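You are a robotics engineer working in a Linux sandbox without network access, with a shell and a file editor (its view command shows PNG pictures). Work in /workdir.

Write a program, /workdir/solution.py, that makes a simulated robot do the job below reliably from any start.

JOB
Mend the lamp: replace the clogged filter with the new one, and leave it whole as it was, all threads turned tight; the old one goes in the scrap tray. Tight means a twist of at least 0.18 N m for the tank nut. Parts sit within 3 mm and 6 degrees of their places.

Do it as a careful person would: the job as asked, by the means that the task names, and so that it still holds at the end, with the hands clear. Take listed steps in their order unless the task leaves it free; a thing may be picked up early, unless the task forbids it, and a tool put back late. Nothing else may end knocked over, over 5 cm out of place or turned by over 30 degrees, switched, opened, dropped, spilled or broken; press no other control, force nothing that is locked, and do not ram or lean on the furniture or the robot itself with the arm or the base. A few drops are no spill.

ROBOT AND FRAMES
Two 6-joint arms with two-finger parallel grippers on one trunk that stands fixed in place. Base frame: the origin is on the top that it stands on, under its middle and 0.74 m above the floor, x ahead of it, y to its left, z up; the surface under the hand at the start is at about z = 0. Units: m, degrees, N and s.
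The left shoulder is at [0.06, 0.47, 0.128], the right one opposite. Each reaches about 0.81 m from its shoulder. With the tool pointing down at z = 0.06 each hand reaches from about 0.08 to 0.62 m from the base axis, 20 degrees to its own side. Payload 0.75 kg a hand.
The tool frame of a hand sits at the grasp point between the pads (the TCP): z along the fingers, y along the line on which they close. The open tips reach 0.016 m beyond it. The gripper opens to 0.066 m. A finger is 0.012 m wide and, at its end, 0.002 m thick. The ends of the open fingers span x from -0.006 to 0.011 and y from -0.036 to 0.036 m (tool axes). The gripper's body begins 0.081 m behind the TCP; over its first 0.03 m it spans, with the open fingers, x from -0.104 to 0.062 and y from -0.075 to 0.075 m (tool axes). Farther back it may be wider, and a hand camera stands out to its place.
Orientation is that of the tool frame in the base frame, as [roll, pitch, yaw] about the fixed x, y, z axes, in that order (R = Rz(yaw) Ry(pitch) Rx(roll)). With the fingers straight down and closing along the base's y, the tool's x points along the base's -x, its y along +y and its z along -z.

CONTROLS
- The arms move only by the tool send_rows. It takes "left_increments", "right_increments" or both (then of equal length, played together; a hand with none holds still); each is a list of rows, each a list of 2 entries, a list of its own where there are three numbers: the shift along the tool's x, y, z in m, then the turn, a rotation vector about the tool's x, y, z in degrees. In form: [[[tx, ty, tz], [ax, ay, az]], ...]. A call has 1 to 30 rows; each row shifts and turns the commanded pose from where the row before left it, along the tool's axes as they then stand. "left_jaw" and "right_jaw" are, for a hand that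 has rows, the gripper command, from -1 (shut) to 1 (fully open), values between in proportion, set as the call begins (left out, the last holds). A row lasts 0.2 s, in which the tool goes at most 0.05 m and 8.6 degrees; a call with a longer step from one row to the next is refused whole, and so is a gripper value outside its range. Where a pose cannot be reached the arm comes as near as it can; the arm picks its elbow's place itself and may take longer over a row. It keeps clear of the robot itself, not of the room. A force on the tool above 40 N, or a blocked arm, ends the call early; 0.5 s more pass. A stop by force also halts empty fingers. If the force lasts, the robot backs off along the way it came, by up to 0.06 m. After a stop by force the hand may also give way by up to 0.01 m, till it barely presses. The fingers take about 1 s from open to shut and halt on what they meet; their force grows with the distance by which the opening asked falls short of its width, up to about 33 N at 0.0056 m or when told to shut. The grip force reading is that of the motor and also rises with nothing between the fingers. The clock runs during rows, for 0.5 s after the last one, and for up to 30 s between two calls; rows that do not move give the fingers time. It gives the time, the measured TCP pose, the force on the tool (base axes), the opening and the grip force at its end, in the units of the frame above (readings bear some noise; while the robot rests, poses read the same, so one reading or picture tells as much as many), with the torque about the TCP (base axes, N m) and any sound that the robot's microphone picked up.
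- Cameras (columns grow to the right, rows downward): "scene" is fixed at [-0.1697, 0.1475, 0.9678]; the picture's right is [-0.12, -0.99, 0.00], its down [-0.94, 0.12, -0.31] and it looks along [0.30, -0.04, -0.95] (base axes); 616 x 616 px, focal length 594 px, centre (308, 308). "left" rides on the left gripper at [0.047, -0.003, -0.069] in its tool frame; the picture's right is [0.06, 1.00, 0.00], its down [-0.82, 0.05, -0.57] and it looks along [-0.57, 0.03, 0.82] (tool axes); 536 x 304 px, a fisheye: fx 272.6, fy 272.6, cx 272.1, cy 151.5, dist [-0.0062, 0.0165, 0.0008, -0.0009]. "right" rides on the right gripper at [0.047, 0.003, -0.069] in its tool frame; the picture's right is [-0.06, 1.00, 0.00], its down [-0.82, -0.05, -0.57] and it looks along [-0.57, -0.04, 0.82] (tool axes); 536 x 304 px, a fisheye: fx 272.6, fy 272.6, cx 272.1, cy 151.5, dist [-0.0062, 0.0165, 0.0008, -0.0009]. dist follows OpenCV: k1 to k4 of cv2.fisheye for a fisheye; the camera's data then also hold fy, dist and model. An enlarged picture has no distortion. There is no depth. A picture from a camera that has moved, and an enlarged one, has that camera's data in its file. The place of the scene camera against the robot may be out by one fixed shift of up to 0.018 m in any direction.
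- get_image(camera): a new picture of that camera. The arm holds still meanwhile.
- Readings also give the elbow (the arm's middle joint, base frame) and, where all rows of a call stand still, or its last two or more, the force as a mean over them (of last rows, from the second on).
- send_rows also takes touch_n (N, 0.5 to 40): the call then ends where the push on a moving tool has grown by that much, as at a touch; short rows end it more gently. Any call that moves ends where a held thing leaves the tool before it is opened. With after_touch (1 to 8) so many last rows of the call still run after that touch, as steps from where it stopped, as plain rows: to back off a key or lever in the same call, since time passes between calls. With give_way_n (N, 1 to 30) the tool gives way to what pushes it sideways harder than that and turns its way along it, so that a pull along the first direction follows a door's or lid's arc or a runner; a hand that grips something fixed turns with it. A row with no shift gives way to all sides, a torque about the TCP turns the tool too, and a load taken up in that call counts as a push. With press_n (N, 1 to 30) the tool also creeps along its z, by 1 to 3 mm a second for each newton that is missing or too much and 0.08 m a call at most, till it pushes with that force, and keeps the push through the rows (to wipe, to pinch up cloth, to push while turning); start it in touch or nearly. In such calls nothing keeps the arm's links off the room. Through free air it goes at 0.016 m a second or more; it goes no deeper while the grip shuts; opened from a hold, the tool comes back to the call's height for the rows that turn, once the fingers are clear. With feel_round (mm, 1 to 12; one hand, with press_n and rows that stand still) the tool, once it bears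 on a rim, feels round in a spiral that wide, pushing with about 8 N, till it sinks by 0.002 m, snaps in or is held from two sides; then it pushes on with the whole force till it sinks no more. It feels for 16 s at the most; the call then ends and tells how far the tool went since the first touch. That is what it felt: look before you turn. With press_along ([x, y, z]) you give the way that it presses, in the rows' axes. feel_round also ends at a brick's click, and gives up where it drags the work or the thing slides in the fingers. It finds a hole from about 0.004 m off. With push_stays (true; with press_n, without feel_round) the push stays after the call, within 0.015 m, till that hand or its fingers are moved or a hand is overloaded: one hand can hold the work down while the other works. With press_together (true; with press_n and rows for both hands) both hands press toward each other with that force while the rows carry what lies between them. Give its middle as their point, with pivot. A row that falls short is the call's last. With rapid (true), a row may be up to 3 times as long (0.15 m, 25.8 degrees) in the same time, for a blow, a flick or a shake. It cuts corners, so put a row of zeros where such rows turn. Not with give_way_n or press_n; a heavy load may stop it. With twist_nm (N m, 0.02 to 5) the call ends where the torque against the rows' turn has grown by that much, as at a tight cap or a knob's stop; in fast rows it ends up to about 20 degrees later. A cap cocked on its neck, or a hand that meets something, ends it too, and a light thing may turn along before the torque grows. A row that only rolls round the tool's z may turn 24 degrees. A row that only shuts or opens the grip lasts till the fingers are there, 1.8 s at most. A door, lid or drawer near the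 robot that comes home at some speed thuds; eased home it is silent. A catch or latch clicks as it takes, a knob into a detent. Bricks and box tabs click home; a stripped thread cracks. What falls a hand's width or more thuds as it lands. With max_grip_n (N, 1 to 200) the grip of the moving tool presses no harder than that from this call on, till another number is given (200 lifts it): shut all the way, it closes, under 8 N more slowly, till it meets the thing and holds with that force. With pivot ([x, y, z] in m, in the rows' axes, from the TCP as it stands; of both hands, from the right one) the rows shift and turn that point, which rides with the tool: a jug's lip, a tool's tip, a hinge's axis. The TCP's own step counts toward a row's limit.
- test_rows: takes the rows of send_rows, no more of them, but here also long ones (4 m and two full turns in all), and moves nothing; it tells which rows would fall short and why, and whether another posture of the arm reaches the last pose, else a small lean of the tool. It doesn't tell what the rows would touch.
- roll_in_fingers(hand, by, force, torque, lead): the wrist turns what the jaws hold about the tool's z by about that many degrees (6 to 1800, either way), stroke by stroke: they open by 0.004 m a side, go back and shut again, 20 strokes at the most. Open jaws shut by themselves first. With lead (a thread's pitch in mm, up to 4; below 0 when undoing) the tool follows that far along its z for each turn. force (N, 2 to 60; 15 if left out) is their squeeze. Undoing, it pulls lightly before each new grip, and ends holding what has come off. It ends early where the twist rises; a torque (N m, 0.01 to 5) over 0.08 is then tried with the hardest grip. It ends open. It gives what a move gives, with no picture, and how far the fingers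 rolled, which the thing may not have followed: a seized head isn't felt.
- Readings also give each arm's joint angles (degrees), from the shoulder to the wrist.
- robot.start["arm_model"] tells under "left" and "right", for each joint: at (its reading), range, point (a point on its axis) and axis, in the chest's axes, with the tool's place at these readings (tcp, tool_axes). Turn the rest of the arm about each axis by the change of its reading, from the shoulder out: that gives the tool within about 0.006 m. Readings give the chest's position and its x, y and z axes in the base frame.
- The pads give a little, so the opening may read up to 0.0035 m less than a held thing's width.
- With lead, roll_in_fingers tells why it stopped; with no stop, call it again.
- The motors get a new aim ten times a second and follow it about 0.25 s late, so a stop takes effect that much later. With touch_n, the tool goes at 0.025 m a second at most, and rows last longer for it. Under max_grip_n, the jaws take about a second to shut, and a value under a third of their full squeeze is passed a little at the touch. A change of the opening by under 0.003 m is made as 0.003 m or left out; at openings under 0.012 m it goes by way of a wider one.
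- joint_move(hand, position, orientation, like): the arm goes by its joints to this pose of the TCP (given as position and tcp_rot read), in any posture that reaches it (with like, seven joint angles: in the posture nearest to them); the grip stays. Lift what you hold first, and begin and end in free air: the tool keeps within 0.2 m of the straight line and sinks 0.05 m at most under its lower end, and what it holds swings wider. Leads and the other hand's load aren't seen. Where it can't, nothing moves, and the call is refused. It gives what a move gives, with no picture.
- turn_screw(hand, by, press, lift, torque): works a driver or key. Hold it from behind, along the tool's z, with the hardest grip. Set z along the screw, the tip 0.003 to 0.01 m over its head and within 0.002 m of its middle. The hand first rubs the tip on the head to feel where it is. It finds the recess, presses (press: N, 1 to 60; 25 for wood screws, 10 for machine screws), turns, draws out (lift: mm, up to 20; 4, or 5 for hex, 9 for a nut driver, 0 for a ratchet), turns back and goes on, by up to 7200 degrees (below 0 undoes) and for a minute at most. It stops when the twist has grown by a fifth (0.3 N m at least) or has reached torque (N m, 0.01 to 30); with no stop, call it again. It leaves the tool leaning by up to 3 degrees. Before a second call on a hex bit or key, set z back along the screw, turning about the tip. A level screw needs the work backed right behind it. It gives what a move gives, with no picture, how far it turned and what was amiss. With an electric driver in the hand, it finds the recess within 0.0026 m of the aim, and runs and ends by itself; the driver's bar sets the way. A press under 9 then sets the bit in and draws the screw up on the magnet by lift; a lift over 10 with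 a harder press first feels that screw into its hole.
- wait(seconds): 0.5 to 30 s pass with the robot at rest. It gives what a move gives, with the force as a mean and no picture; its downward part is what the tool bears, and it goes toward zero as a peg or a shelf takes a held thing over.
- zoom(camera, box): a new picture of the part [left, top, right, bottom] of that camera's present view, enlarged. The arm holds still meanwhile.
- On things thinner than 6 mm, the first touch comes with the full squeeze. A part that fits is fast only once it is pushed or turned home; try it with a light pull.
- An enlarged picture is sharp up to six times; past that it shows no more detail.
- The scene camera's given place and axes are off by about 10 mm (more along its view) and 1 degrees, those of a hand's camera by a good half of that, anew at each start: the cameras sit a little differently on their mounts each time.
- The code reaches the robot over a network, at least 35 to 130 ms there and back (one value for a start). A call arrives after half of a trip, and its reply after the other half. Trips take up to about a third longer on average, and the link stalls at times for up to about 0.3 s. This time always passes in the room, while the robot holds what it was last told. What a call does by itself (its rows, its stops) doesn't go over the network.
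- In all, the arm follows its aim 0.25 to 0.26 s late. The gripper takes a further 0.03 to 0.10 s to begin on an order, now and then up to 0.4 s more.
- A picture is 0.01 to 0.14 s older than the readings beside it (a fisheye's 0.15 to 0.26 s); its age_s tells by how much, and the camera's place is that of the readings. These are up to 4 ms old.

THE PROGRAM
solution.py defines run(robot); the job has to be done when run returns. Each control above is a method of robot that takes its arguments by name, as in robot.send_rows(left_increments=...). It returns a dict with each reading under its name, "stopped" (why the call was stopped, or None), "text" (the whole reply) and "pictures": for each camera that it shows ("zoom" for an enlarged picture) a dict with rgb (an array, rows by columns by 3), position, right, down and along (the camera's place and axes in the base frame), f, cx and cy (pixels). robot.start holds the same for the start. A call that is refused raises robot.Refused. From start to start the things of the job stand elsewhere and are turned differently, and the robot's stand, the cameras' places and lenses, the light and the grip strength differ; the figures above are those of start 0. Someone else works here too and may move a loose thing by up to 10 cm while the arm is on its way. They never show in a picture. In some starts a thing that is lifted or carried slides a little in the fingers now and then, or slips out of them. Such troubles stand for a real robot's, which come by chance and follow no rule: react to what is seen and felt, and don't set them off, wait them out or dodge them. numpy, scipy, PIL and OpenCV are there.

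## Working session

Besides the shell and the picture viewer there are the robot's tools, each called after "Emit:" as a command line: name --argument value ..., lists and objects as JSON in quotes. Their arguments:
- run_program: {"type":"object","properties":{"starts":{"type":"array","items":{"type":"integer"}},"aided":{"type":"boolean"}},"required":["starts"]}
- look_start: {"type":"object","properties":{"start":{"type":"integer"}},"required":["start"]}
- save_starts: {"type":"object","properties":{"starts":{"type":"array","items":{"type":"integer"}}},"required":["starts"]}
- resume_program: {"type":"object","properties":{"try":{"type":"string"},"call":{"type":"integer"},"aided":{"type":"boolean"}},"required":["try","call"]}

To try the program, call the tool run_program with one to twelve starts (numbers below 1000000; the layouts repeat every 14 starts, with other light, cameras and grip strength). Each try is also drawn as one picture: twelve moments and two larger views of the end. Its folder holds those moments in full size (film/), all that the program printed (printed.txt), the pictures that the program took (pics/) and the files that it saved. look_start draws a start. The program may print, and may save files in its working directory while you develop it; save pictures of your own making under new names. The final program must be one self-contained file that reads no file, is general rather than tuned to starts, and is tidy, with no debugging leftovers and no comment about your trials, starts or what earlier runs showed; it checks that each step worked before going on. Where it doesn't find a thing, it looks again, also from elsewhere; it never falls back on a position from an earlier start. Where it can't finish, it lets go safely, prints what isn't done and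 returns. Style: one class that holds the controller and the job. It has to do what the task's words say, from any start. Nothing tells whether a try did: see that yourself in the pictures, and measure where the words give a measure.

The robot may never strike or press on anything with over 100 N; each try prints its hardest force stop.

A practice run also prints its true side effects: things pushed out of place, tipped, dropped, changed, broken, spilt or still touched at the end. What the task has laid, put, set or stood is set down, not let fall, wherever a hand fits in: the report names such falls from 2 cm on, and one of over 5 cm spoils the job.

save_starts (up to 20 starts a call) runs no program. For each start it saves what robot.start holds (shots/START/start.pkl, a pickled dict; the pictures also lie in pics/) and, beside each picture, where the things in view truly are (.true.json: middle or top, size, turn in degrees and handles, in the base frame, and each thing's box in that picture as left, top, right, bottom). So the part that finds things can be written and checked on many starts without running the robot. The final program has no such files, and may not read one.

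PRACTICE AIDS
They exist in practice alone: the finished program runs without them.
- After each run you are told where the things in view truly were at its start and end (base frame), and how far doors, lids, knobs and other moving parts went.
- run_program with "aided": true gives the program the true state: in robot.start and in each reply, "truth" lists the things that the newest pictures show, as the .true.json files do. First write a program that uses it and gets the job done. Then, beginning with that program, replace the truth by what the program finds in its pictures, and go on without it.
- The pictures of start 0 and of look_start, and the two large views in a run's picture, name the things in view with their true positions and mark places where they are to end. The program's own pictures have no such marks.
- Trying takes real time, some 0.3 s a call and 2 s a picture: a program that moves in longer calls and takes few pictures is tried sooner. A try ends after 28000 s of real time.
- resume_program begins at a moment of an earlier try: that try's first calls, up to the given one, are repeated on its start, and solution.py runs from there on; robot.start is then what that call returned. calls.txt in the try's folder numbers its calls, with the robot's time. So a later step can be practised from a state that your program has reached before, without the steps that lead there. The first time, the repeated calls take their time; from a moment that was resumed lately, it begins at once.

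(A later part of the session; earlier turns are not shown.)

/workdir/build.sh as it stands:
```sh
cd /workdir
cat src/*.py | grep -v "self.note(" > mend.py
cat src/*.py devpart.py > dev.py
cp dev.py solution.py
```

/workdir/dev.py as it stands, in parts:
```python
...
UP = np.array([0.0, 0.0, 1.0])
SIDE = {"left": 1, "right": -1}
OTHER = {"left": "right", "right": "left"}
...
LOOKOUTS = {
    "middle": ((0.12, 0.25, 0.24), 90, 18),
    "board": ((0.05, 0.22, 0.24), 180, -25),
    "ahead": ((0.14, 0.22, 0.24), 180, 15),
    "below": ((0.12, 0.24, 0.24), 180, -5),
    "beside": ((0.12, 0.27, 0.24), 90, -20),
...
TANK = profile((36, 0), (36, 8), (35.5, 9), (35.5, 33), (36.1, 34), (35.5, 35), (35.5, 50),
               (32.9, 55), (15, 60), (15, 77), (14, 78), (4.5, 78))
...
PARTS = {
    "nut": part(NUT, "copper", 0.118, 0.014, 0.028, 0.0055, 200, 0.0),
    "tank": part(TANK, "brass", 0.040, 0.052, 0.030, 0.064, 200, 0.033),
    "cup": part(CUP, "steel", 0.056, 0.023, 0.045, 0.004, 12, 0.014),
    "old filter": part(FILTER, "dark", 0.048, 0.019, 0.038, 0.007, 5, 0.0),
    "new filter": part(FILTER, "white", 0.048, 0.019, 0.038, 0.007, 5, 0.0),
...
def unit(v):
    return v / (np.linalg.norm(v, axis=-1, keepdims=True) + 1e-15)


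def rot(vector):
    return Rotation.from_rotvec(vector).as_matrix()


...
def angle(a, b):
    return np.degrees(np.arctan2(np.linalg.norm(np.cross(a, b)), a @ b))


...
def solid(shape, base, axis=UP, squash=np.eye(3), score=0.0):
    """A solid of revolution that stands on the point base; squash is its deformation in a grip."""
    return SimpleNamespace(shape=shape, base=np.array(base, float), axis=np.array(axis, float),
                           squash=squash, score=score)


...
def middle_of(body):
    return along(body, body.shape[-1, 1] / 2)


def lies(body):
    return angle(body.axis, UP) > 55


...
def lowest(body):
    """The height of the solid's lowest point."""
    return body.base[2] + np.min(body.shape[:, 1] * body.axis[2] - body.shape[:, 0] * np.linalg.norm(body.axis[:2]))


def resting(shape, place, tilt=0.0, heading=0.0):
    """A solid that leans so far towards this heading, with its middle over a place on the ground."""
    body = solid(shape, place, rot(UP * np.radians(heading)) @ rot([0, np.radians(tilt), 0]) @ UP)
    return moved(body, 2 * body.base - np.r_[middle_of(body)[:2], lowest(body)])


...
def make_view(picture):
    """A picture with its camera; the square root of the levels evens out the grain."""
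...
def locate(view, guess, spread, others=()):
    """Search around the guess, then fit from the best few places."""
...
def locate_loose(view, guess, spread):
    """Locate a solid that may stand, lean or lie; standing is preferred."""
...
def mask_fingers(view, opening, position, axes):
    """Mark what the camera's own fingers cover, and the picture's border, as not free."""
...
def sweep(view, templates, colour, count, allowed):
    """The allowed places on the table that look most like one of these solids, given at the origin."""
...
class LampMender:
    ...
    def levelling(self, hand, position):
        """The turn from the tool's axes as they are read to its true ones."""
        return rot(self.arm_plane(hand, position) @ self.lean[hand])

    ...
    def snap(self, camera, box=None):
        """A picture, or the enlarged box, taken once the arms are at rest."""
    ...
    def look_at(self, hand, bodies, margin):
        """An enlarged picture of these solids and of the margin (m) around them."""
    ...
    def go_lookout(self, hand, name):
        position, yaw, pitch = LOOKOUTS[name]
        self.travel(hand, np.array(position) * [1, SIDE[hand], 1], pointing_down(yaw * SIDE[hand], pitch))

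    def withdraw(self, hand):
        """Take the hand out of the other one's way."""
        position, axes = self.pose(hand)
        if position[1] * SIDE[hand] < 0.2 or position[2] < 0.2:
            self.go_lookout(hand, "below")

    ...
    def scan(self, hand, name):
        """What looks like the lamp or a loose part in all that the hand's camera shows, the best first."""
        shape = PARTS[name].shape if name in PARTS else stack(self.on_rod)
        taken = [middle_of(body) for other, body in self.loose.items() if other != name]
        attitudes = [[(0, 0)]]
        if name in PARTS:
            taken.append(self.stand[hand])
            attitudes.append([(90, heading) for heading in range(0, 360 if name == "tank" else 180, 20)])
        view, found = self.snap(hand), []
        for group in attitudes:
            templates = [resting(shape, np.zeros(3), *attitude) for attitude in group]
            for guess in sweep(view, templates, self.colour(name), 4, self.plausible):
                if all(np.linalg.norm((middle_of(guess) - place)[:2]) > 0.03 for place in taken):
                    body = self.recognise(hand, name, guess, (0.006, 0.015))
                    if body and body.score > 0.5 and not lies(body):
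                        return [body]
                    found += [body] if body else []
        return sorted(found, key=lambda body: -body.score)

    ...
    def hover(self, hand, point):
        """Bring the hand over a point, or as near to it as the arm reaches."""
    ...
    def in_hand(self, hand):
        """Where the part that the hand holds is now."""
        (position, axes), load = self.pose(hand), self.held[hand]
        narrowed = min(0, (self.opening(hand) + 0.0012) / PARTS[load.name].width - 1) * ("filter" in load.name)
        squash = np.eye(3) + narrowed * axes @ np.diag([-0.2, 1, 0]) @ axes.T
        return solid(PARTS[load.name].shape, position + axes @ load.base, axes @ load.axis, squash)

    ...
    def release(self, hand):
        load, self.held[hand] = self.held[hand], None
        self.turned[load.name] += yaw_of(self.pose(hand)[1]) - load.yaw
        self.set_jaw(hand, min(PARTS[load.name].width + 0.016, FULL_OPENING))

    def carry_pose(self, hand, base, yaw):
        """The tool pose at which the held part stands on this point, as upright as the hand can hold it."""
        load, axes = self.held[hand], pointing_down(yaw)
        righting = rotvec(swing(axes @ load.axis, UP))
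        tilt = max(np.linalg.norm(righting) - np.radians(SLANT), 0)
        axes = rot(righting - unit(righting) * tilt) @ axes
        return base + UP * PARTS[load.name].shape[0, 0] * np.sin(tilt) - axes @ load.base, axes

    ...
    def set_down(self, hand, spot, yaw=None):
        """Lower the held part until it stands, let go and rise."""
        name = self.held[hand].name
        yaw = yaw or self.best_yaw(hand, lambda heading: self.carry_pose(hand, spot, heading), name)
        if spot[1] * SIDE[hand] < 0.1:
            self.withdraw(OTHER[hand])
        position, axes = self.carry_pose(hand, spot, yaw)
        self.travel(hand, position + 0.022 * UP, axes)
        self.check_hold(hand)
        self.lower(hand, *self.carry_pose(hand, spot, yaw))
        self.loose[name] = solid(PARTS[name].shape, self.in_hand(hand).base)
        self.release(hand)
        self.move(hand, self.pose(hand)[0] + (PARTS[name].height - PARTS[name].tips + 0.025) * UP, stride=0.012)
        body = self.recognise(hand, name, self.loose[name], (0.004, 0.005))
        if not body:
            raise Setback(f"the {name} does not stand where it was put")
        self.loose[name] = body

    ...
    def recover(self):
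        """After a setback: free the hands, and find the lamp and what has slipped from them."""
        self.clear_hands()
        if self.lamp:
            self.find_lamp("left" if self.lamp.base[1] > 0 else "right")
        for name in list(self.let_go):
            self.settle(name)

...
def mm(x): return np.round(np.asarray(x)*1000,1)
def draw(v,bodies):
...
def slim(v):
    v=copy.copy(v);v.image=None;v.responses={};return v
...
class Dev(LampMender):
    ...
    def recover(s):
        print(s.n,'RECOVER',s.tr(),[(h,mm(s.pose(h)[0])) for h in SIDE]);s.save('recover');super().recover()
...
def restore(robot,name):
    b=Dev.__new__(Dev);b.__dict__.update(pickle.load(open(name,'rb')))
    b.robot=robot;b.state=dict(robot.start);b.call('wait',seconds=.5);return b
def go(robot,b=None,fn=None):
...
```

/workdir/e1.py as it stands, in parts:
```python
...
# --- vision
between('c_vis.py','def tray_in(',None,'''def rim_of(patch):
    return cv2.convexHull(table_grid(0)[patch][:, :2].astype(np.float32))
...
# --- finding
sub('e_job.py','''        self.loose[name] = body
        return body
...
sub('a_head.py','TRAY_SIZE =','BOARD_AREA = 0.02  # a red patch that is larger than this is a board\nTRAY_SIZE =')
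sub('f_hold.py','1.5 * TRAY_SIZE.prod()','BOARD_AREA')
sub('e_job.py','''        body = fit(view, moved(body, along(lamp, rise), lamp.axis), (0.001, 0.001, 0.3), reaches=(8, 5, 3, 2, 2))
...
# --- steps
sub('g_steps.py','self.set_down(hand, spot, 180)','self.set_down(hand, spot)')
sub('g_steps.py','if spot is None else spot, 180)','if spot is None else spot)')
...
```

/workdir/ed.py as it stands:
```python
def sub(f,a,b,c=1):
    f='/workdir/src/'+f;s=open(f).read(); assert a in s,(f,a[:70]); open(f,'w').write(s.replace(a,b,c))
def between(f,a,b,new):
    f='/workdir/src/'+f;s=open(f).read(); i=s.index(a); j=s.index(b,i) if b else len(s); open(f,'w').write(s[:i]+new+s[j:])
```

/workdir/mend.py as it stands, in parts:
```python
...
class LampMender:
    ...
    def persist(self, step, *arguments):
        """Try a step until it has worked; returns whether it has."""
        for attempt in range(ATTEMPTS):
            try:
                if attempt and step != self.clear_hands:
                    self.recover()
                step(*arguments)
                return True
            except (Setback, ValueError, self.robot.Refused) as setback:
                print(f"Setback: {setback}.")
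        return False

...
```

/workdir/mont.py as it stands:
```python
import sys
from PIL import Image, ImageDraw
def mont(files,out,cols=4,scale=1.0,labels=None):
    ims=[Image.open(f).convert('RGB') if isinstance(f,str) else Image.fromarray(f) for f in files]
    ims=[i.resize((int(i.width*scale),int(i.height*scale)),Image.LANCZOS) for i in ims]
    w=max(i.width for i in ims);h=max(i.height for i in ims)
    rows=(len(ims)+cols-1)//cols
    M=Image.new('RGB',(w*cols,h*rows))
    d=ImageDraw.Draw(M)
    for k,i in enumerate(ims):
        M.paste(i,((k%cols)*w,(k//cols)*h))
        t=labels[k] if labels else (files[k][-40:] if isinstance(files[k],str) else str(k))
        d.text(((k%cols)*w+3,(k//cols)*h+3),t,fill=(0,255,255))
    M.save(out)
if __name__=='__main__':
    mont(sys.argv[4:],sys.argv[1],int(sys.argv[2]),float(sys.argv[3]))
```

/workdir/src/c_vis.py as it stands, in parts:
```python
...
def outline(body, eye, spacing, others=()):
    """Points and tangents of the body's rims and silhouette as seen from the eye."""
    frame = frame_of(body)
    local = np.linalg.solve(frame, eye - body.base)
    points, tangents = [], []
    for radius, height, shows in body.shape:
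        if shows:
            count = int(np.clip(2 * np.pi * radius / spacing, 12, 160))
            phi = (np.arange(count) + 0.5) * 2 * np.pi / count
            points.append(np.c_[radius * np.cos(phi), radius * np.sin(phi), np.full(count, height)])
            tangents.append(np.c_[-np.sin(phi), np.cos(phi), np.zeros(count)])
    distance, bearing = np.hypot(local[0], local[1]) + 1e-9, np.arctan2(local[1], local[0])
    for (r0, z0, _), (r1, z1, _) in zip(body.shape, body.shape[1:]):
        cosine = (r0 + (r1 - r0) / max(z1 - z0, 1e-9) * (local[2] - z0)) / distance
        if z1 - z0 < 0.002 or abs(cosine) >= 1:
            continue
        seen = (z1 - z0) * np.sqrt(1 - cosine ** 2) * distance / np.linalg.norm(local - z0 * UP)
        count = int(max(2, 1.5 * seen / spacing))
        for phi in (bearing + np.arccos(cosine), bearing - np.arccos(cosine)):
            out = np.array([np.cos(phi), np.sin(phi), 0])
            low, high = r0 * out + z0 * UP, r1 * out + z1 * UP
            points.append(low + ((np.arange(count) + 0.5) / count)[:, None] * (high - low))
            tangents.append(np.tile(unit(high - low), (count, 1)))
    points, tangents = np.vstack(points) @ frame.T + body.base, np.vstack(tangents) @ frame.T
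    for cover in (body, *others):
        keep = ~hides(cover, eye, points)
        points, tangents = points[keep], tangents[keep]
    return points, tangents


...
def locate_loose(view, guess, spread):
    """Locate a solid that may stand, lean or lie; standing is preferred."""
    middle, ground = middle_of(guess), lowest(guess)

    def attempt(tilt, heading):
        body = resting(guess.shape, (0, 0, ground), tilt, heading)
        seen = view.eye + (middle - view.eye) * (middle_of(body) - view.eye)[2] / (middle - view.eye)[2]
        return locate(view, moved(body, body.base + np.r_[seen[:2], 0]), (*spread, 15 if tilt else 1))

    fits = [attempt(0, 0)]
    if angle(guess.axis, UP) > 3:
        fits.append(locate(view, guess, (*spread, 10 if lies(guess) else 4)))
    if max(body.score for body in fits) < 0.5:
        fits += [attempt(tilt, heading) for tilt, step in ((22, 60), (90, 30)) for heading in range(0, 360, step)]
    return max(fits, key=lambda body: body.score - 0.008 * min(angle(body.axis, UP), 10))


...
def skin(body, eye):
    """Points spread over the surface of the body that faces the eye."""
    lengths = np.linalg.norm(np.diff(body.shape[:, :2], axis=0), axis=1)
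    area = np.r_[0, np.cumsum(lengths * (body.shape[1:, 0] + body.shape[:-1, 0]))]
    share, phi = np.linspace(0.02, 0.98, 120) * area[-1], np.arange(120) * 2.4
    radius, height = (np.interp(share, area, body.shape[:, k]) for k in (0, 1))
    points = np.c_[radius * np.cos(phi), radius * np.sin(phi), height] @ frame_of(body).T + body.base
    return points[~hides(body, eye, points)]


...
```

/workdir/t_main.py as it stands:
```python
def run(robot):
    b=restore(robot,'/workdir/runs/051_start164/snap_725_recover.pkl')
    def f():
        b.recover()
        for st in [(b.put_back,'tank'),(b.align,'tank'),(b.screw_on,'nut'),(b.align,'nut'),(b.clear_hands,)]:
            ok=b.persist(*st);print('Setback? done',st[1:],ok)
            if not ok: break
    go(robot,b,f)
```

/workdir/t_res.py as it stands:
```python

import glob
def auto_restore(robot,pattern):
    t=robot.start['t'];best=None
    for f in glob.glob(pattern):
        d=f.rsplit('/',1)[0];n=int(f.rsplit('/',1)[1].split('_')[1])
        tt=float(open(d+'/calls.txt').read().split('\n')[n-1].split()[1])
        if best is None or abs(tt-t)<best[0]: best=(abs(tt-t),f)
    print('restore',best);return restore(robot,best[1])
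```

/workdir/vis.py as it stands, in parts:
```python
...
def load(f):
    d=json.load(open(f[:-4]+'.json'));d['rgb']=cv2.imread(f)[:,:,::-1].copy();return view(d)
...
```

View /workdir/m1.png

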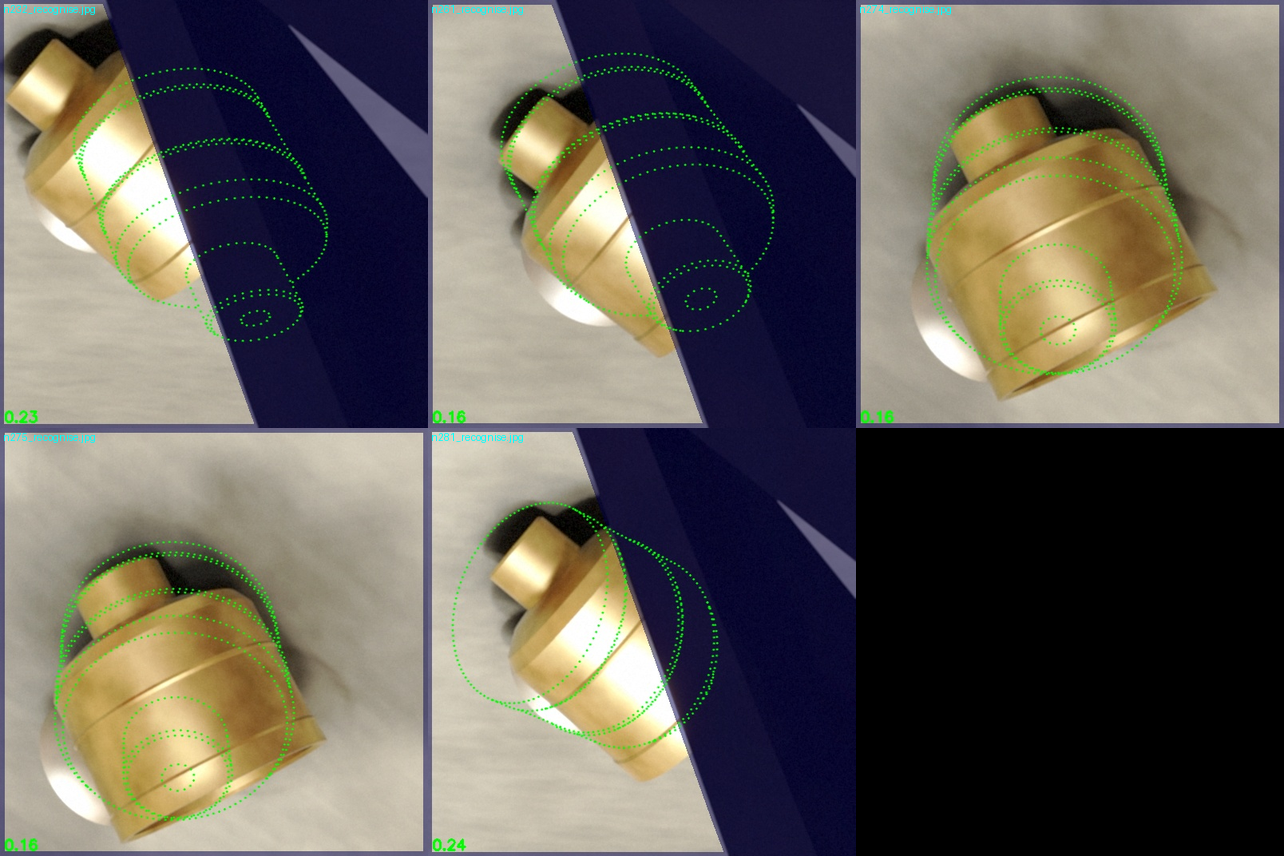

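View /workdir/m2.png

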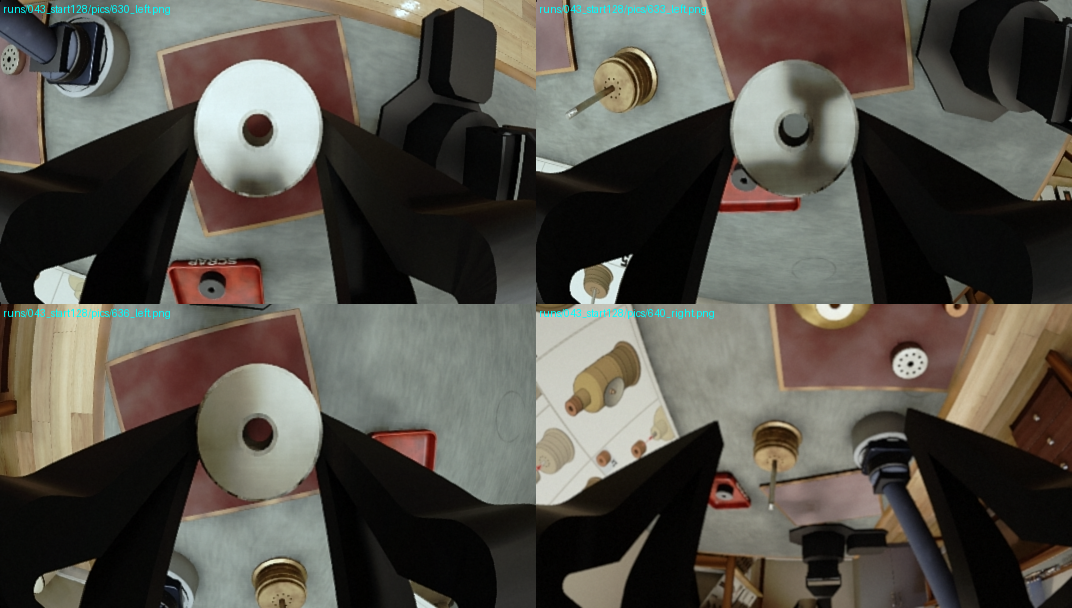

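```bash
cd /workdir && sed -n 35,100p src/b_geom.py
```

```text
def yaw_of(axes):
    """The heading of the tool's x, in degrees from 0 to 360."""
    return np.degrees(np.arctan2(axes[0, 1], -axes[1, 1])) % 360


def solid(shape, base, axis=UP, squash=np.eye(3), score=0.0):
    """A solid of revolution that stands on the point base; squash is its deformation in a grip."""
    return SimpleNamespace(shape=shape, base=np.array(base, float), axis=np.array(axis, float),
                           squash=squash, score=score)


def moved(body, base, axis=None, score=0.0):
    return solid(body.shape, base, body.axis if axis is None else axis, body.squash, score)


def frame_of(body):
    """The map from the solid's own coordinates to the base axes."""
    return body.squash @ swing(UP, body.axis)


def along(body, height):
    return body.base + body.axis * height


def middle_of(body):
    return along(body, body.shape[-1, 1] / 2)


def lies(body):
    return angle(body.axis, UP) > 55


def flipped(body):
    return moved(body, along(body, body.shape[-1, 1]), -body.axis, body.score)


def lowest(body):
    """The height of the solid's lowest point."""
    return body.base[2] + np.min(body.shape[:, 1] * body.axis[2] - body.shape[:, 0] * np.linalg.norm(body.axis[:2]))


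def resting(shape, place, tilt=0.0, heading=0.0):
    """A solid that leans so far towards this heading, with its middle over a place on the ground."""
    body = solid(shape, place, rot(UP * np.radians(heading)) @ rot([0, np.radians(tilt), 0]) @ UP)
    return moved(body, 2 * body.base - np.r_[middle_of(body)[:2], lowest(body)])


def stack(heights, without=None):
    """The shape of the pot with parts on its rod, given by name with their heights, lowest first."""
    shape = POT[:-2]
    for name, height in heights.items():
        if name != without:
            piece = PARTS[name].shape + [0, height, 0]
            below = POT[:10] if name == "tank" else shape[shape[:, 1] <= height + 1e-9]
            if below[-1, 1] < height - 1e-9:
                below = np.vstack([below, (below[-1, 0], height, 0)])
            shape = np.vstack([below, piece])
    return shape if shape[-1, 1] > POT[-2, 1] else np.vstack([shape, (POT[-2, 0], shape[-1, 1], 0), POT[-2:]])


def arm_chain(model, chest):
    """The six moving joints of an arm, from the robot's own model."""
    return SimpleNamespace(
        rest=np.radians(np.array(model["at"])[JOINTS]),
        points=np.array(model["point"])[JOINTS] + chest,
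        axes=unit(np.array(model["axis"], float)[JOINTS]),
```

```bash
cd /workdir && python3 - <<'E'
from ed import *
sub('b_geom.py','''def stack(heights''','''def lying_tilts(shape):
    """The tilts at which a solid can lie: on its side, and the tank also on its shoulder and neck."""
    return (90, 129) if np.array_equal(shape, TANK) else (90,)


def stack(heights''')
sub('c_vis.py','''        fits += [attempt(tilt, heading) for tilt, step in ((22, 60), (90, 30)) for heading in range(0, 360, step)]
''','''        fits += [attempt(tilt, heading) for tilt in (22, *lying_tilts(guess.shape))
                 for heading in range(0, 360, 30 if tilt > 22 else 60)]
''')
sub('e_job.py','''            attitudes.append([(90, heading) for heading in range(0, 360 if name == "tank" else 180, 20)])
''','''            attitudes.append([(tilt, heading) for tilt in lying_tilts(shape)
                              for heading in range(0, 360 if name == "tank" else 180, 20)])
''')
sub('f_hold.py','''        """The tool pose at which the held part stands on this point, as upright as the hand can hold it."""''',
'''        """The tool pose at which the held part stands on this point, as upright as the hand can hold
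        it.  One that would topple from there is laid on its side."""''')
sub('f_hold.py','''        axes = rot(righting - unit(righting) * tilt) @ axes
''','''        tilt = tilt if tilt < np.radians(35) else np.pi / 2
        axes = rot(righting - unit(righting) * tilt) @ axes
''')
E
sh build.sh; cat dev.py t_res.py t_main.py > solution.py
```

```text
(no output)
```

```bash
cd /workdir && python3 - <<'E'
from ed import *
sub('f_hold.py','''        self.loose[name] = solid(PARTS[name].shape, self.in_hand(hand).base)
        self.release(hand)
''','''        body = self.in_hand(hand)
        self.loose[name] = solid(body.shape, body.base, body.axis if lies(body) else UP)
        self.release(hand)
''')
E
sh build.sh; cat dev.py t_res.py t_main.py > solution.py
```

```text
(no output)
```

Emit:
resume_program --try "051_start164" --call 725

```text
start 164: the program ran to its end; ended at 831 s after 13 calls; force stops 0; side effects: none; picture: runs/054_start164/film.png
truly, at the start (base frame, m): carbide pot middle [0.175, 0.055, 0.064], turned -62.0 degrees; filter middle [0.004, 0.246, 0.021], turned 142.0 degrees; water tank middle [0.17, 0.053, 0.079], turned -62.0 degrees; tank nut middle [0.175, 0.055, 0.125], turned -62.0 degrees; scrap tray top [0.298, 0.208, 0.004], turned -99.0 degrees; scrap tray middle [0.298, 0.208, 0.011], turned -99.0 degrees; carbide lamp parts board middle [0.072, 0.247, 0.005], turned -89.0 degrees; carbide lamp leaflet middle [0.389, -0.145, 0.133], turned -81.0 degrees
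truly, at the end (base frame, m): carbide pot middle [0.172, 0.052, 0.064], turned -58.0 degrees; filter middle [0.172, 0.052, 0.059], turned -144.0 degrees; filter cup middle [0.172, 0.052, 0.064], turned -127.0 degrees; water tank middle [0.313, 0.426, 0.034], turned -64.0 degrees; tank nut middle [-0.01, -0.219, 0.017], turned 14.0 degrees; clogged filter middle [0.296, 0.208, 0.015], turned -129.0 degrees; scrap tray top [0.298, 0.208, 0.004], turned -99.0 degrees; carbide lamp parts board middle [0.072, 0.247, 0.005], turned -89.0 degrees; carbide lamp parts board middle [0.073, -0.208, 0.005], turned -110.0 degrees; scrap tray middle [0.298, 0.208, 0.011], turned -99.0 degrees; carbide lamp leaflet middle [0.389, -0.145, 0.133], turned -81.0 degrees
ERROR 738 error("OpenCV(4.12.0) /io/opencv/modules/imgproc/src/imgwarp.cpp:1703: error: (-215:Assertion failed) !_map1.empty() in function 'remap'\n") ['persist
```

```bash
cd /workdir; tail -22 runs/054_start164/log.txt | cut -c1-200; grep -n "sample(" src/*.py | cut -c1-170
```

```text
  File "solution.py", line 1800, in put_back
    self.fetch(hand, name)
    ~~~~~~~~~~^^^^^^^^^^^^
  File "solution.py", line 1745, in fetch
    self.find_part(hand, name)
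    ~~~~~~~~~~~~~~^^^^^^^^^^^^
  File "solution.py", line 1098, in find_part
    for guess in self.guesses(hand, name):
                 ~~~~~~~~~~~~^^^^^^^^^^^^
  File "solution.py", line 1084, in guesses
    yield from self.scan(hand, name)
               ~~~~~~~~~^^^^^^^^^^^^
  File "solution.py", line 1000, in scan
    for guess in sweep(view, templates, self.colour(name), 4, self.plausible):
                 ~~~~~^^^^^^^^^^^^^^^^^^^^^^^^^^^^^^^^^^^^^^^^^^^^^^^^^^^^^^^
  File "solution.py", line 569, in sweep
    share = sample(tint, project(view, skin(body, view.eye)[::2] + shifts[:, None])).mean((1, 2))
            ~~~~~~^^^^^^^^^^^^^^^^^^^^^^^^^^^^^^^^^^^^^^^^^^^^^^^^^^^^^^^^^^^^^^^^^^
  File "solution.py", line 284, in sample
    values = cv2.remap(image, grid, None, cv2.INTER_LINEAR)
cv2.error: OpenCV(4.12.0) /io/opencv/modules/imgproc/src/imgwarp.cpp:1703: error: (-215:Assertion failed) !_map1.empty() in function 'remap'

src/c_vis.py:25:def sample(image, pixels):
src/c_vis.py:34:    return sample(view.free, project(view, points))[..., 0] > 0
src/c_vis.py:97:    level = sample(view.image, scan).mean(2)
src/c_vis.py:152:    seen = sample(edge_directions(view, blur), project(view, points[pick] + shifts[:, None]))
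src/c_vis.py:245:        seen = sample(slope, project(view, points[::2] - shifts[:, None]))
src/c_vis.py:255:            level = sample(shade, pixels[:, None] + across[:, None] * steps[:, None])[..., 0]
src/c_vis.py:301:    return coloured(sample(view.rgb, project(view, points)), colour).mean() if len(points) else 0.0
src/c_vis.py:314:                share = sample(tint, project(view, skin(body, view.eye)[::2] + shifts[:, None])).mean((1, 2))
src/c_vis.py:351:    cells = cv2.morphologyEx(sample(tint, pixels)[..., 0], cv2.MORPH_OPEN, np.ones((3, 3), np.uint8))
```

```bash
cd /workdir && python3 - <<'E'
from ed import *
sub('c_vis.py','''    lengths = np.linalg.norm(np.diff(body.shape[:, :2], axis=0), axis=1)
    area = np.r_[0, np.cumsum(lengths * (body.shape[1:, 0] + body.shape[:-1, 0]))]
''','''    shape = np.vstack([(body.shape[-1, 0], 0), body.shape[:, :2]])
    lengths = np.linalg.norm(np.diff(shape, axis=0), axis=1)
    area = np.r_[0, np.cumsum(lengths * (shape[1:, 0] + shape[:-1, 0]))]
''')
sub('c_vis.py','''np.linspace(0.02, 0.98, 120) * area[-1], np.arange(120) * 2.4
    radius, height = (np.interp(share, area, body.shape[:, k]) for k in (0, 1))''','''np.linspace(0.02, 0.98, 160) * area[-1], np.arange(160) * 2.4
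    radius, height = (np.interp(share, area, shape[:, k]) for k in (0, 1))''')
sub('g_steps.py','except (Setback, ValueError, self.robot.Refused)','except (Setback, ValueError, cv2.error, self.robot.Refused)')
E
sh build.sh; cat dev.py t_res.py t_main.py > solution.py
python3 - <<'E'
import mend as M,numpy as np
rng=np.random.default_rng(0)
for n,p in M.PARTS.items():
    print(n,min(len(M.skin(M.solid(p.shape,np.zeros(3)),e)) for e in list(M.unit(rng.normal(size=(300,3)))*.2)+[np.array([0,0,-.2]),np.array([0,0,.2])]))
E
```

```text
nut 43
tank 29
cup 35
old filter 39
new filter 39
```

Emit:
resume_program --try "051_start164" --call 725

```text
start 164: the program ran to its end; ended at 4315 s after 658 calls; force stops 0; side effects: none; picture: runs/055_start164/film.png
truly, at the start (base frame, m): carbide pot middle [0.175, 0.055, 0.064], turned -62.0 degrees; filter middle [0.004, 0.246, 0.021], turned 142.0 degrees; water tank middle [0.17, 0.053, 0.079], turned -62.0 degrees; tank nut middle [0.175, 0.055, 0.125], turned -62.0 degrees; scrap tray top [0.298, 0.208, 0.004], turned -99.0 degrees; scrap tray middle [0.298, 0.208, 0.011], turned -99.0 degrees; carbide lamp parts board middle [0.072, 0.247, 0.005], turned -89.0 degrees; carbide lamp leaflet middle [0.389, -0.145, 0.133], turned -81.0 degrees
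truly, at the end (base frame, m): carbide pot middle [0.172, 0.052, 0.064], turned -58.0 degrees; filter middle [0.172, 0.052, 0.059], turned -144.0 degrees; filter cup middle [0.172, 0.052, 0.064], turned -127.0 degrees; water tank middle [0.313, 0.426, 0.034], turned -64.0 degrees; clogged filter middle [0.296, 0.208, 0.015], turned -129.0 degrees; scrap tray top [0.298, 0.208, 0.004], turned -99.0 degrees; scrap tray middle [0.298, 0.208, 0.011], turned -99.0 degrees; carbide lamp parts board middle [0.072, 0.247, 0.005], turned -89.0 degrees; carbide lamp leaflet middle [0.389, -0.145, 0.133], turned -81.0 degrees; carbide lamp parts board middle [0.073, -0.208, 0.005], turned -110.0 degrees
Setback: the tank is not to be seen.
Setback: the tank is not to be seen.
Setback: the tank is not to be seen.
Setback: the tank is not to be seen.
Setback: the left hand has no room at the tank.
Setback: the tank is not to be seen.
Setback? done ('tank',) False
```

```bash
cd /workdir && grep -E "recognise l \| [0-9.]+ \[ ?(2[7-9]|3[0-9])[0-9]\.[0-9 ] +(3[6-9]|4)[0-9]+\.|Setback" runs/055_start164/log.txt | cut -c1-120 | head -50
```

```text
740 n233 recognise l | 0.29 [350.2 420.2   7.2] t[-5.2 29.8] tank 0.85
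798 n266 recognise l | 0.22 [308.  409.7  25.4] t[ 0.8 -0.8] tank 0.79
826 n280 recognise l | 0.23 [316.4 456.9  64.1] t[-19.7 -40.1] tank 0.78
827 n281 recognise l | 0.14 [318.3 423.6   0.7] t[-0.2 -0.4] tank 0.76
828 n282 recognise l | 0.14 [280.7 404.2   6.6] t[-0.7 -0.1] tank 0.35
Setback: the tank is not to be seen.
844 n288 recognise l | 0.28 [349.8 409.8  64.7] t[-22.2  39.4] tank 0.63
910 n325 recognise l | 0.34 [330.5 445.   59.9] t[-14.9 -42.4] tank 0.94
936 n339 recognise l | 0.23 [316.1 453.6  72.1] t[-19.5 -38.9] tank 0.7
937 n340 recognise l | 0.17 [315.8 422.7  15.1] t[-0.9 -1.2] tank 0.85
938 n341 recognise l | 0.15 [279.7 436.2   4.9] t[0.3 0.8] tank 0.58
Setback: the tank is not to be seen.
Setback: the tank is not to be seen.
1072 n408 recognise l | 0.21 [319.9 412.9  13.7] t[0.3 0.2] tank 0.63
1138 n444 recognise l | 0.22 [313.2 411.2  20.1] t[ 0.7 -0.2] tank 0.78
1167 n459 recognise l | 0.24 [315.5 455.1  69.7] t[-19.5 -39. ] tank 0.71
1168 n460 recognise l | 0.24 [312.8 454.   74.3] t[-20.8 -37.8] tank 0.66
1170 n462 recognise l | 0.18 [322.  442.6  21.1] t[-0.9 -0.7] tank 0.83
Setback: the tank is not to be seen.
1186 n468 recognise l | 0.32 [321.1 425.3  58.1] t[30.6 27.7] tank 0.68
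Setback: the left hand has no room at the tank.
1265 n487 recognise l | 0.45 [336.6 427.6  54.6] t[-14.3 -42. ] tank 0.91
1272 n492 recognise l | 0.21 [321.  445.7  47.7] t[-13.4 -40.9] tank 0.77
1346 n530 recognise l | 0.32 [287.  379.5  77.7] t[14.4 45.1] tank 0.74
1375 n545 recognise l | 0.16 [317.3 423.9  11.1] t[-0.3 -0.5] tank 0.87
1376 n546 recognise l | 0.15 [319.9 424.8   4.8] t[-0.1 -0.5] tank 0.86
1378 n548 recognise l | 0.13 [290.9 425.6  -2.3] t[0.2 0.5] tank 0.73
Setback: the tank is not to be seen.
Setback? done ('tank',) False
```

```bash
cd /workdir/runs/055_start164 && python3 ../../mont.py ../../m1.png 3 0.8 n280_* n325_* n339_* n487_* n492_* n459_*; grep -B8 "no room" log.txt | cut -c1-130; grep -A8 "n487" log.txt | cut -c1-130
```

```text
1202 n475 recognise r | 0.39 [-113.  -568.5   40.9] t[ -6.6 -41.3] tank 0.96
1203 n476 recognise r | 0.38 [ -99.5 -541.9   65.7] t[-11.5 -40.7] tank 0.91
1204 n477 recognise r | 0.38 [-116.3  106.3   62.2] t[-12.5  42.7] tank 1.0
1205 n478 recognise r | 0.15 [ 105.7 -297.8   -7.1] t[ 0.7 -0.4] tank 0.83
1208 n479 recognise l | 0.00 [-136.  -608.3   -4. ] t[0. 0.] tank 0.0
1211 n480 recognise l | 0.00 [-128.1 -581.3   24.6] t[0. 0.] tank 0.0
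1212 TEXT left hand out of reach, approached as far as the arm can: row 2 (row 2: the arm would meet the robot's body; short by 0.
1214 n481 recognise l | 0.68 [-144.   135.8   40.4] t[55.6 -1.8] tank 0.8
Setback: the left hand has no room at the tank.
1265 n487 recognise l | 0.45 [336.6 427.6  54.6] t[-14.3 -42. ] tank 0.91
1266 n488 recognise l | 0.38 [122.2  44.2  47.7] t[ 42.2 -16.3] tank 0.83
1267 n489 recognise l | 0.33 [218.8 153.9  53.2] t[48.3  0.1] tank 0.65
1268 n490 recognise l | 0.37 [-165.6  310.2   45.8] t[57.2 -2.8] tank 0.98
1269 n491 recognise l | 0.18 [-102.3  196.5    5.2] t[-1.1 -0.3] tank 0.78
1272 n492 recognise l | 0.21 [321.  445.7  47.7] t[-13.4 -40.9] tank 0.77
1275 n493 recognise l | 0.28 [174.   47.4  -9.7] t[-4.8 -0.9] tank 0.69
1278 n494 recognise l | 0.16 [-122.   328.2    9.4] t[-1.5  0.1] tank 0.87
1281 n495 recognise l | 0.33 [174.7  47.7  -7.9] t[-2.3 -0.1] tank 0.83
```

View /workdir/m1.png

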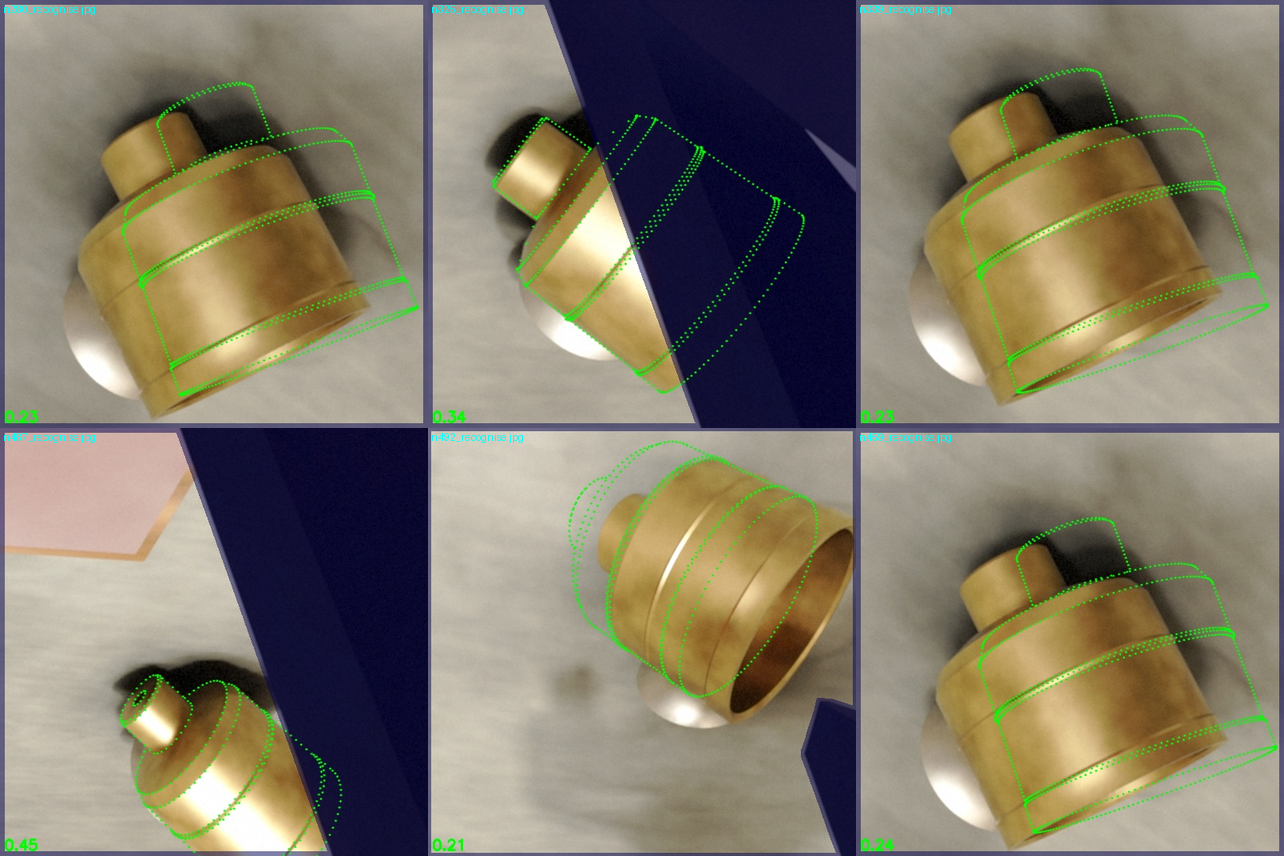

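```bash
cd /workdir && ls runs/055_start164/pics | grep -E "^(82[5-9]|83[0-2])_.*png"; cat > t18.py <<'E'
import pickle,json,sys,time,numpy as np,cv2
from PIL import Image
import dev as D
from dev import *
def raw(f):
    j=json.load(open(f+'.json'));j['rgb']=np.array(Image.open(f+'.png').convert('RGB'));return make_view(j)
def body_for(snap):
    b=Dev.__new__(Dev);b.__dict__.update(pickle.load(open(snap,'rb')));return b
def view(b,f,hand):
    v=raw(f)
    # approximate: nominal mount -> tool pose as read
    eye,turn=b.mount[hand];axes=(turn.T@v.axes).T;pos=v.eye-axes@eye
    L=b.levelling(hand,pos);v.eye=pos+L@(v.eye-pos);v.axes=v.axes@L.T
    mask_fingers(v,.066,pos,L@axes);return v
if __name__=='__main__':
    b=body_for('runs/051_start164/snap_725_recover.pkl');R='runs/055_start164/pics/'
    v=view(b,R+sys.argv[1],'left');z=view(b,R+sys.argv[2],'left')
    T=[resting(TANK,np.zeros(3),t,h) for t in (90,129) for h in range(0,360,20)]
    t=time.time();G=sweep(v,T,'brass',4,b.plausible);print(time.time()-t)
    ims=[]
    for g in G:
        print(g.score,mm(middle_of(g)),angle(g.axis,UP),np.degrees(np.arctan2(g.axis[1],g.axis[0])))
    g=G[0];t=time.time();f=locate_loose(z,g,(.006,.015));print(time.time()-t,f.score,mm(middle_of(f)),angle(f.axis,UP),np.degrees(np.arctan2(f.axis[1],f.axis[0])),mm(lowest(f)))
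    ims=[draw(z,[g]),draw(z,[f])]
    for k in range(3):
        f=locate(z,f,(.01,.015,10));print(f.score,mm(middle_of(f)),angle(f.axis,UP),np.degrees(np.arctan2(f.axis[1],f.axis[0])),mm(lowest(f)))
    ims.append(draw(z,[f]))
    cv2.imwrite('m1.png',np.hstack(ims)[:,:,::-1])
E
python3 t18.py 828_left 829_zoom
```

```text
825_zoom.png
826_zoom.png
830_right.png
831_zoom.png
832_zoom.pngTraceback (most recent call last):
  File "/workdir/t18.py", line 17, in <module>
    v=view(b,R+sys.argv[1],'left');z=view(b,R+sys.argv[2],'left')
  File "/workdir/t18.py", line 10, in view
    v=raw(f)
  File "/workdir/t18.py", line 6, in raw
    j=json.load(open(f+'.json'));j['rgb']=np.array(Image.open(f+'.png').convert('RGB'));return make_view(j)
                ~~~~^^^^^^^^^^^
FileNotFoundError: [Errno 2] No such file or directory: 'runs/055_start164/pics/828_left.json'
```

View /workdir/m1.png

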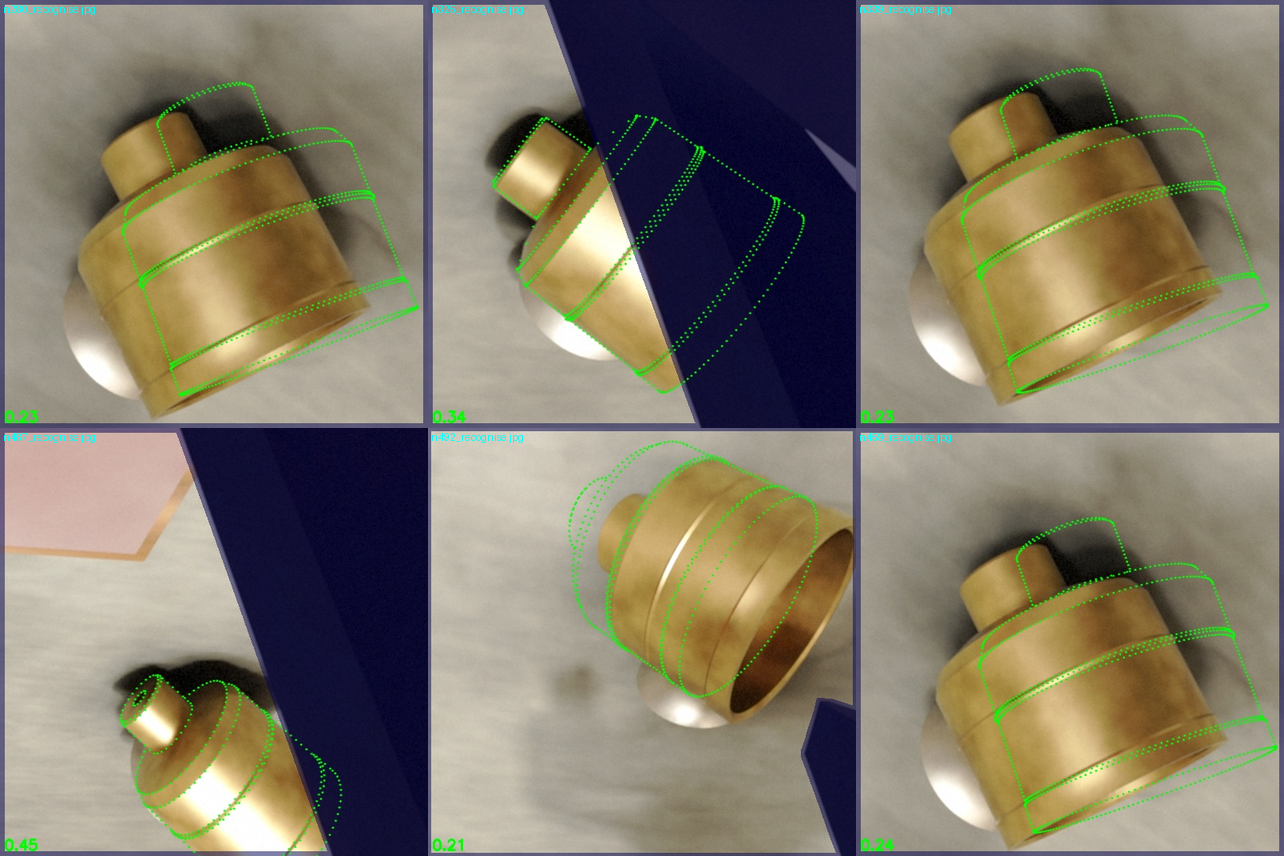

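```bash
cd /workdir && ls runs/055_start164/pics | grep -E "^(81[5-9]|82[0-9])_.*png"; sed -n 820,830p runs/055_start164/calls.txt | cut -c1-80; python3 t18.py 823_left 824_zoom
```

```text
817_zoom.png
820_zoom.png
823_left.png
824_zoom.png
825_zoom.png
826_zoom.png
820 1340.7 s zoom
821 1347.1 s zoom
822 1351.3 s zoom
823 1363.3 s send_rows
824 1364.4 s wait
825 1364.5 s get_image
826 1365.1 s zoom
827 1392.1 s zoom
828 1401.0 s zoom
829 1409.5 s zoom
830 1417.7 s send_rows
18.398508548736572
0.4329554473576215 [282.  204.   40.6] 129.0 -40.00000000000002
0.3966574114785124 [168.   72.   40.6] 129.0 -80.00000000000003
0.3554218515090571 [291.  249.   40.6] 129.0 -19.999999999999993
0.22281127610344084 [-96.  198.   40.6] 129.0 -140.0
4.742218255996704 0.2880576418150155 [288.2 189.7  33.4] 126.06554903026212 -44.91799452877315 -2.7
0.3112066788201619 [307.  176.7  14.2] 127.39963101723872 -41.313161589321254 -21.6
0.27692485528626737 [308.5 164.1  -4.4] 128.05156426628687 -42.57715548119163 -40.2
0.23960595358058023 [298.6 173.1   6.2] 128.45329363936244 -43.44159514314788 -29.5
```

```bash
cd /workdir && python3 - <<'E'
from ed import *
sub('c_vis.py','''    """Points and tangents of the body's rims and silhouette as seen from the eye."""''',
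'''    """Points and tangents of the body's rims and silhouette as seen from the eye.  The rims of a
    lying body look like any straight edges, so its silhouette is given more points."""''')
sub('c_vis.py','int(max(2, 1.5 * seen / spacing))','int(max(2, (6 if lies(body) else 1.5) * seen / spacing))')
E
sh build.sh; python3 t18.py 823_left 824_zoom
```

```text
19.650954961776733
0.4329554473576215 [282.  204.   40.6] 129.0 -40.00000000000002
0.3966574114785124 [168.   72.   40.6] 129.0 -80.00000000000003
0.3554218515090571 [291.  249.   40.6] 129.0 -19.999999999999993
0.2259535386218768 [ -84.  -120.    40.6] 129.0 -100.0
5.576821804046631 0.351722566202986 [294.1 192.8  13.6] 92.72329870658137 -96.27070666339516 -22.3
0.37403093433010465 [299.2 172.3  20.5] 93.10593128609398 -97.58696499131528 -15.6
0.3794994381603601 [299.3 173.4  20.4] 92.6941986884202 -98.25415782062268 -15.5
0.3738025375458366 [298.6 171.   20.9] 91.46633021301064 -98.84852014796986 -15.1
```

View /workdir/m1.png

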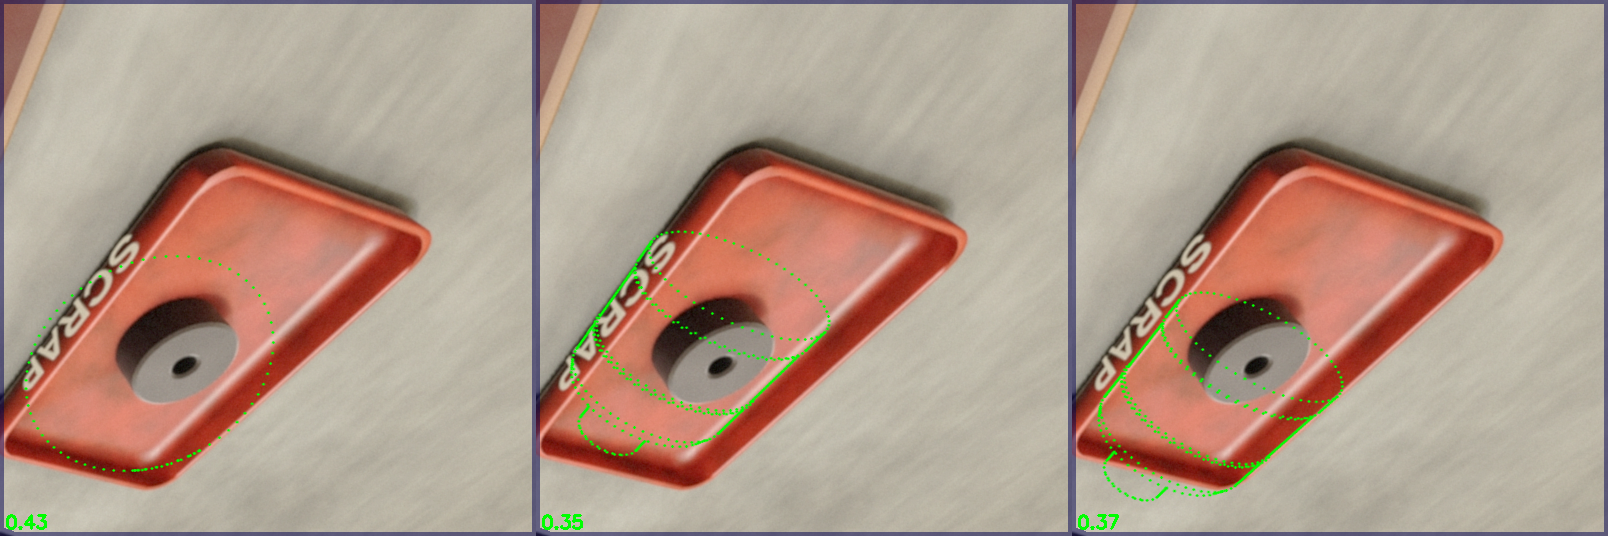

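```bash
cd /workdir && cat > t_main2.py <<'E'
def run(robot):
    b=restore(robot,'/workdir/runs/051_start164/snap_725_recover.pkl')
    def f():
        b.recover();out=[]
        tank=resting(TANK,np.array([.313,.426,0]),129,-116)
        for lk in LOOKOUTS:
            for h in SIDE:
                b.withdraw(OTHER[h]);b.go_lookout(h,lk);out.append((lk,h,'full',slim(b.snap(h))))
                if h=='left' and lk in('ahead','below','outer'): out.append((lk,h,'zoom',slim(b.look_at(h,[tank],.018))))
        b.hover('left',middle_of(tank));out.append(('hover','left','full',slim(b.snap('left'))));out.append(('hover','left','zoom',slim(b.look_at('left',[tank],.026))))
        fake=resting(TANK,np.array([-.105,.136,0]),90,0)
        b.hover('left',middle_of(fake));out.append(('fake','left','full',slim(b.snap('left'))));out.append(('fake','left','zoom',slim(b.look_at('left',[fake],.026))))
        pickle.dump(out,open('views.pkl','wb'))
    go(robot,b,f)
E
cat dev.py t_res.py t_main2.py > solution.py
```

```text
(no output)
```

Emit:
resume_program --try "051_start164" --call 725

```text
start 164: the program ran to its end; ended at 881 s after 56 calls; force stops 0; side effects: none; picture: runs/056_start164/film.png
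truly, at the start (base frame, m): carbide pot middle [0.175, 0.055, 0.064], turned -62.0 degrees; filter middle [0.004, 0.246, 0.021], turned 142.0 degrees; water tank middle [0.17, 0.053, 0.079], turned -62.0 degrees; tank nut middle [0.175, 0.055, 0.125], turned -62.0 degrees; scrap tray top [0.298, 0.208, 0.004], turned -99.0 degrees; scrap tray middle [0.298, 0.208, 0.011], turned -99.0 degrees; carbide lamp parts board middle [0.072, 0.247, 0.005], turned -89.0 degrees; carbide lamp leaflet middle [0.389, -0.145, 0.133], turned -81.0 degrees
truly, at the end (base frame, m): carbide pot middle [0.172, 0.052, 0.064], turned -58.0 degrees; filter middle [0.172, 0.052, 0.059], turned -144.0 degrees; filter cup middle [0.172, 0.052, 0.064], turned -127.0 degrees; water tank middle [0.313, 0.426, 0.034], turned -64.0 degrees; tank nut middle [-0.01, -0.219, 0.017], turned 14.0 degrees; clogged filter middle [0.296, 0.208, 0.015], turned -129.0 degrees; scrap tray top [0.298, 0.208, 0.004], turned -99.0 degrees; carbide lamp parts board middle [0.072, 0.247, 0.005], turned -89.0 degrees; carbide lamp leaflet middle [0.389, -0.145, 0.133], turned -81.0 degrees; carbide lamp parts board middle [0.073, -0.208, 0.005], turned -110.0 degrees
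```

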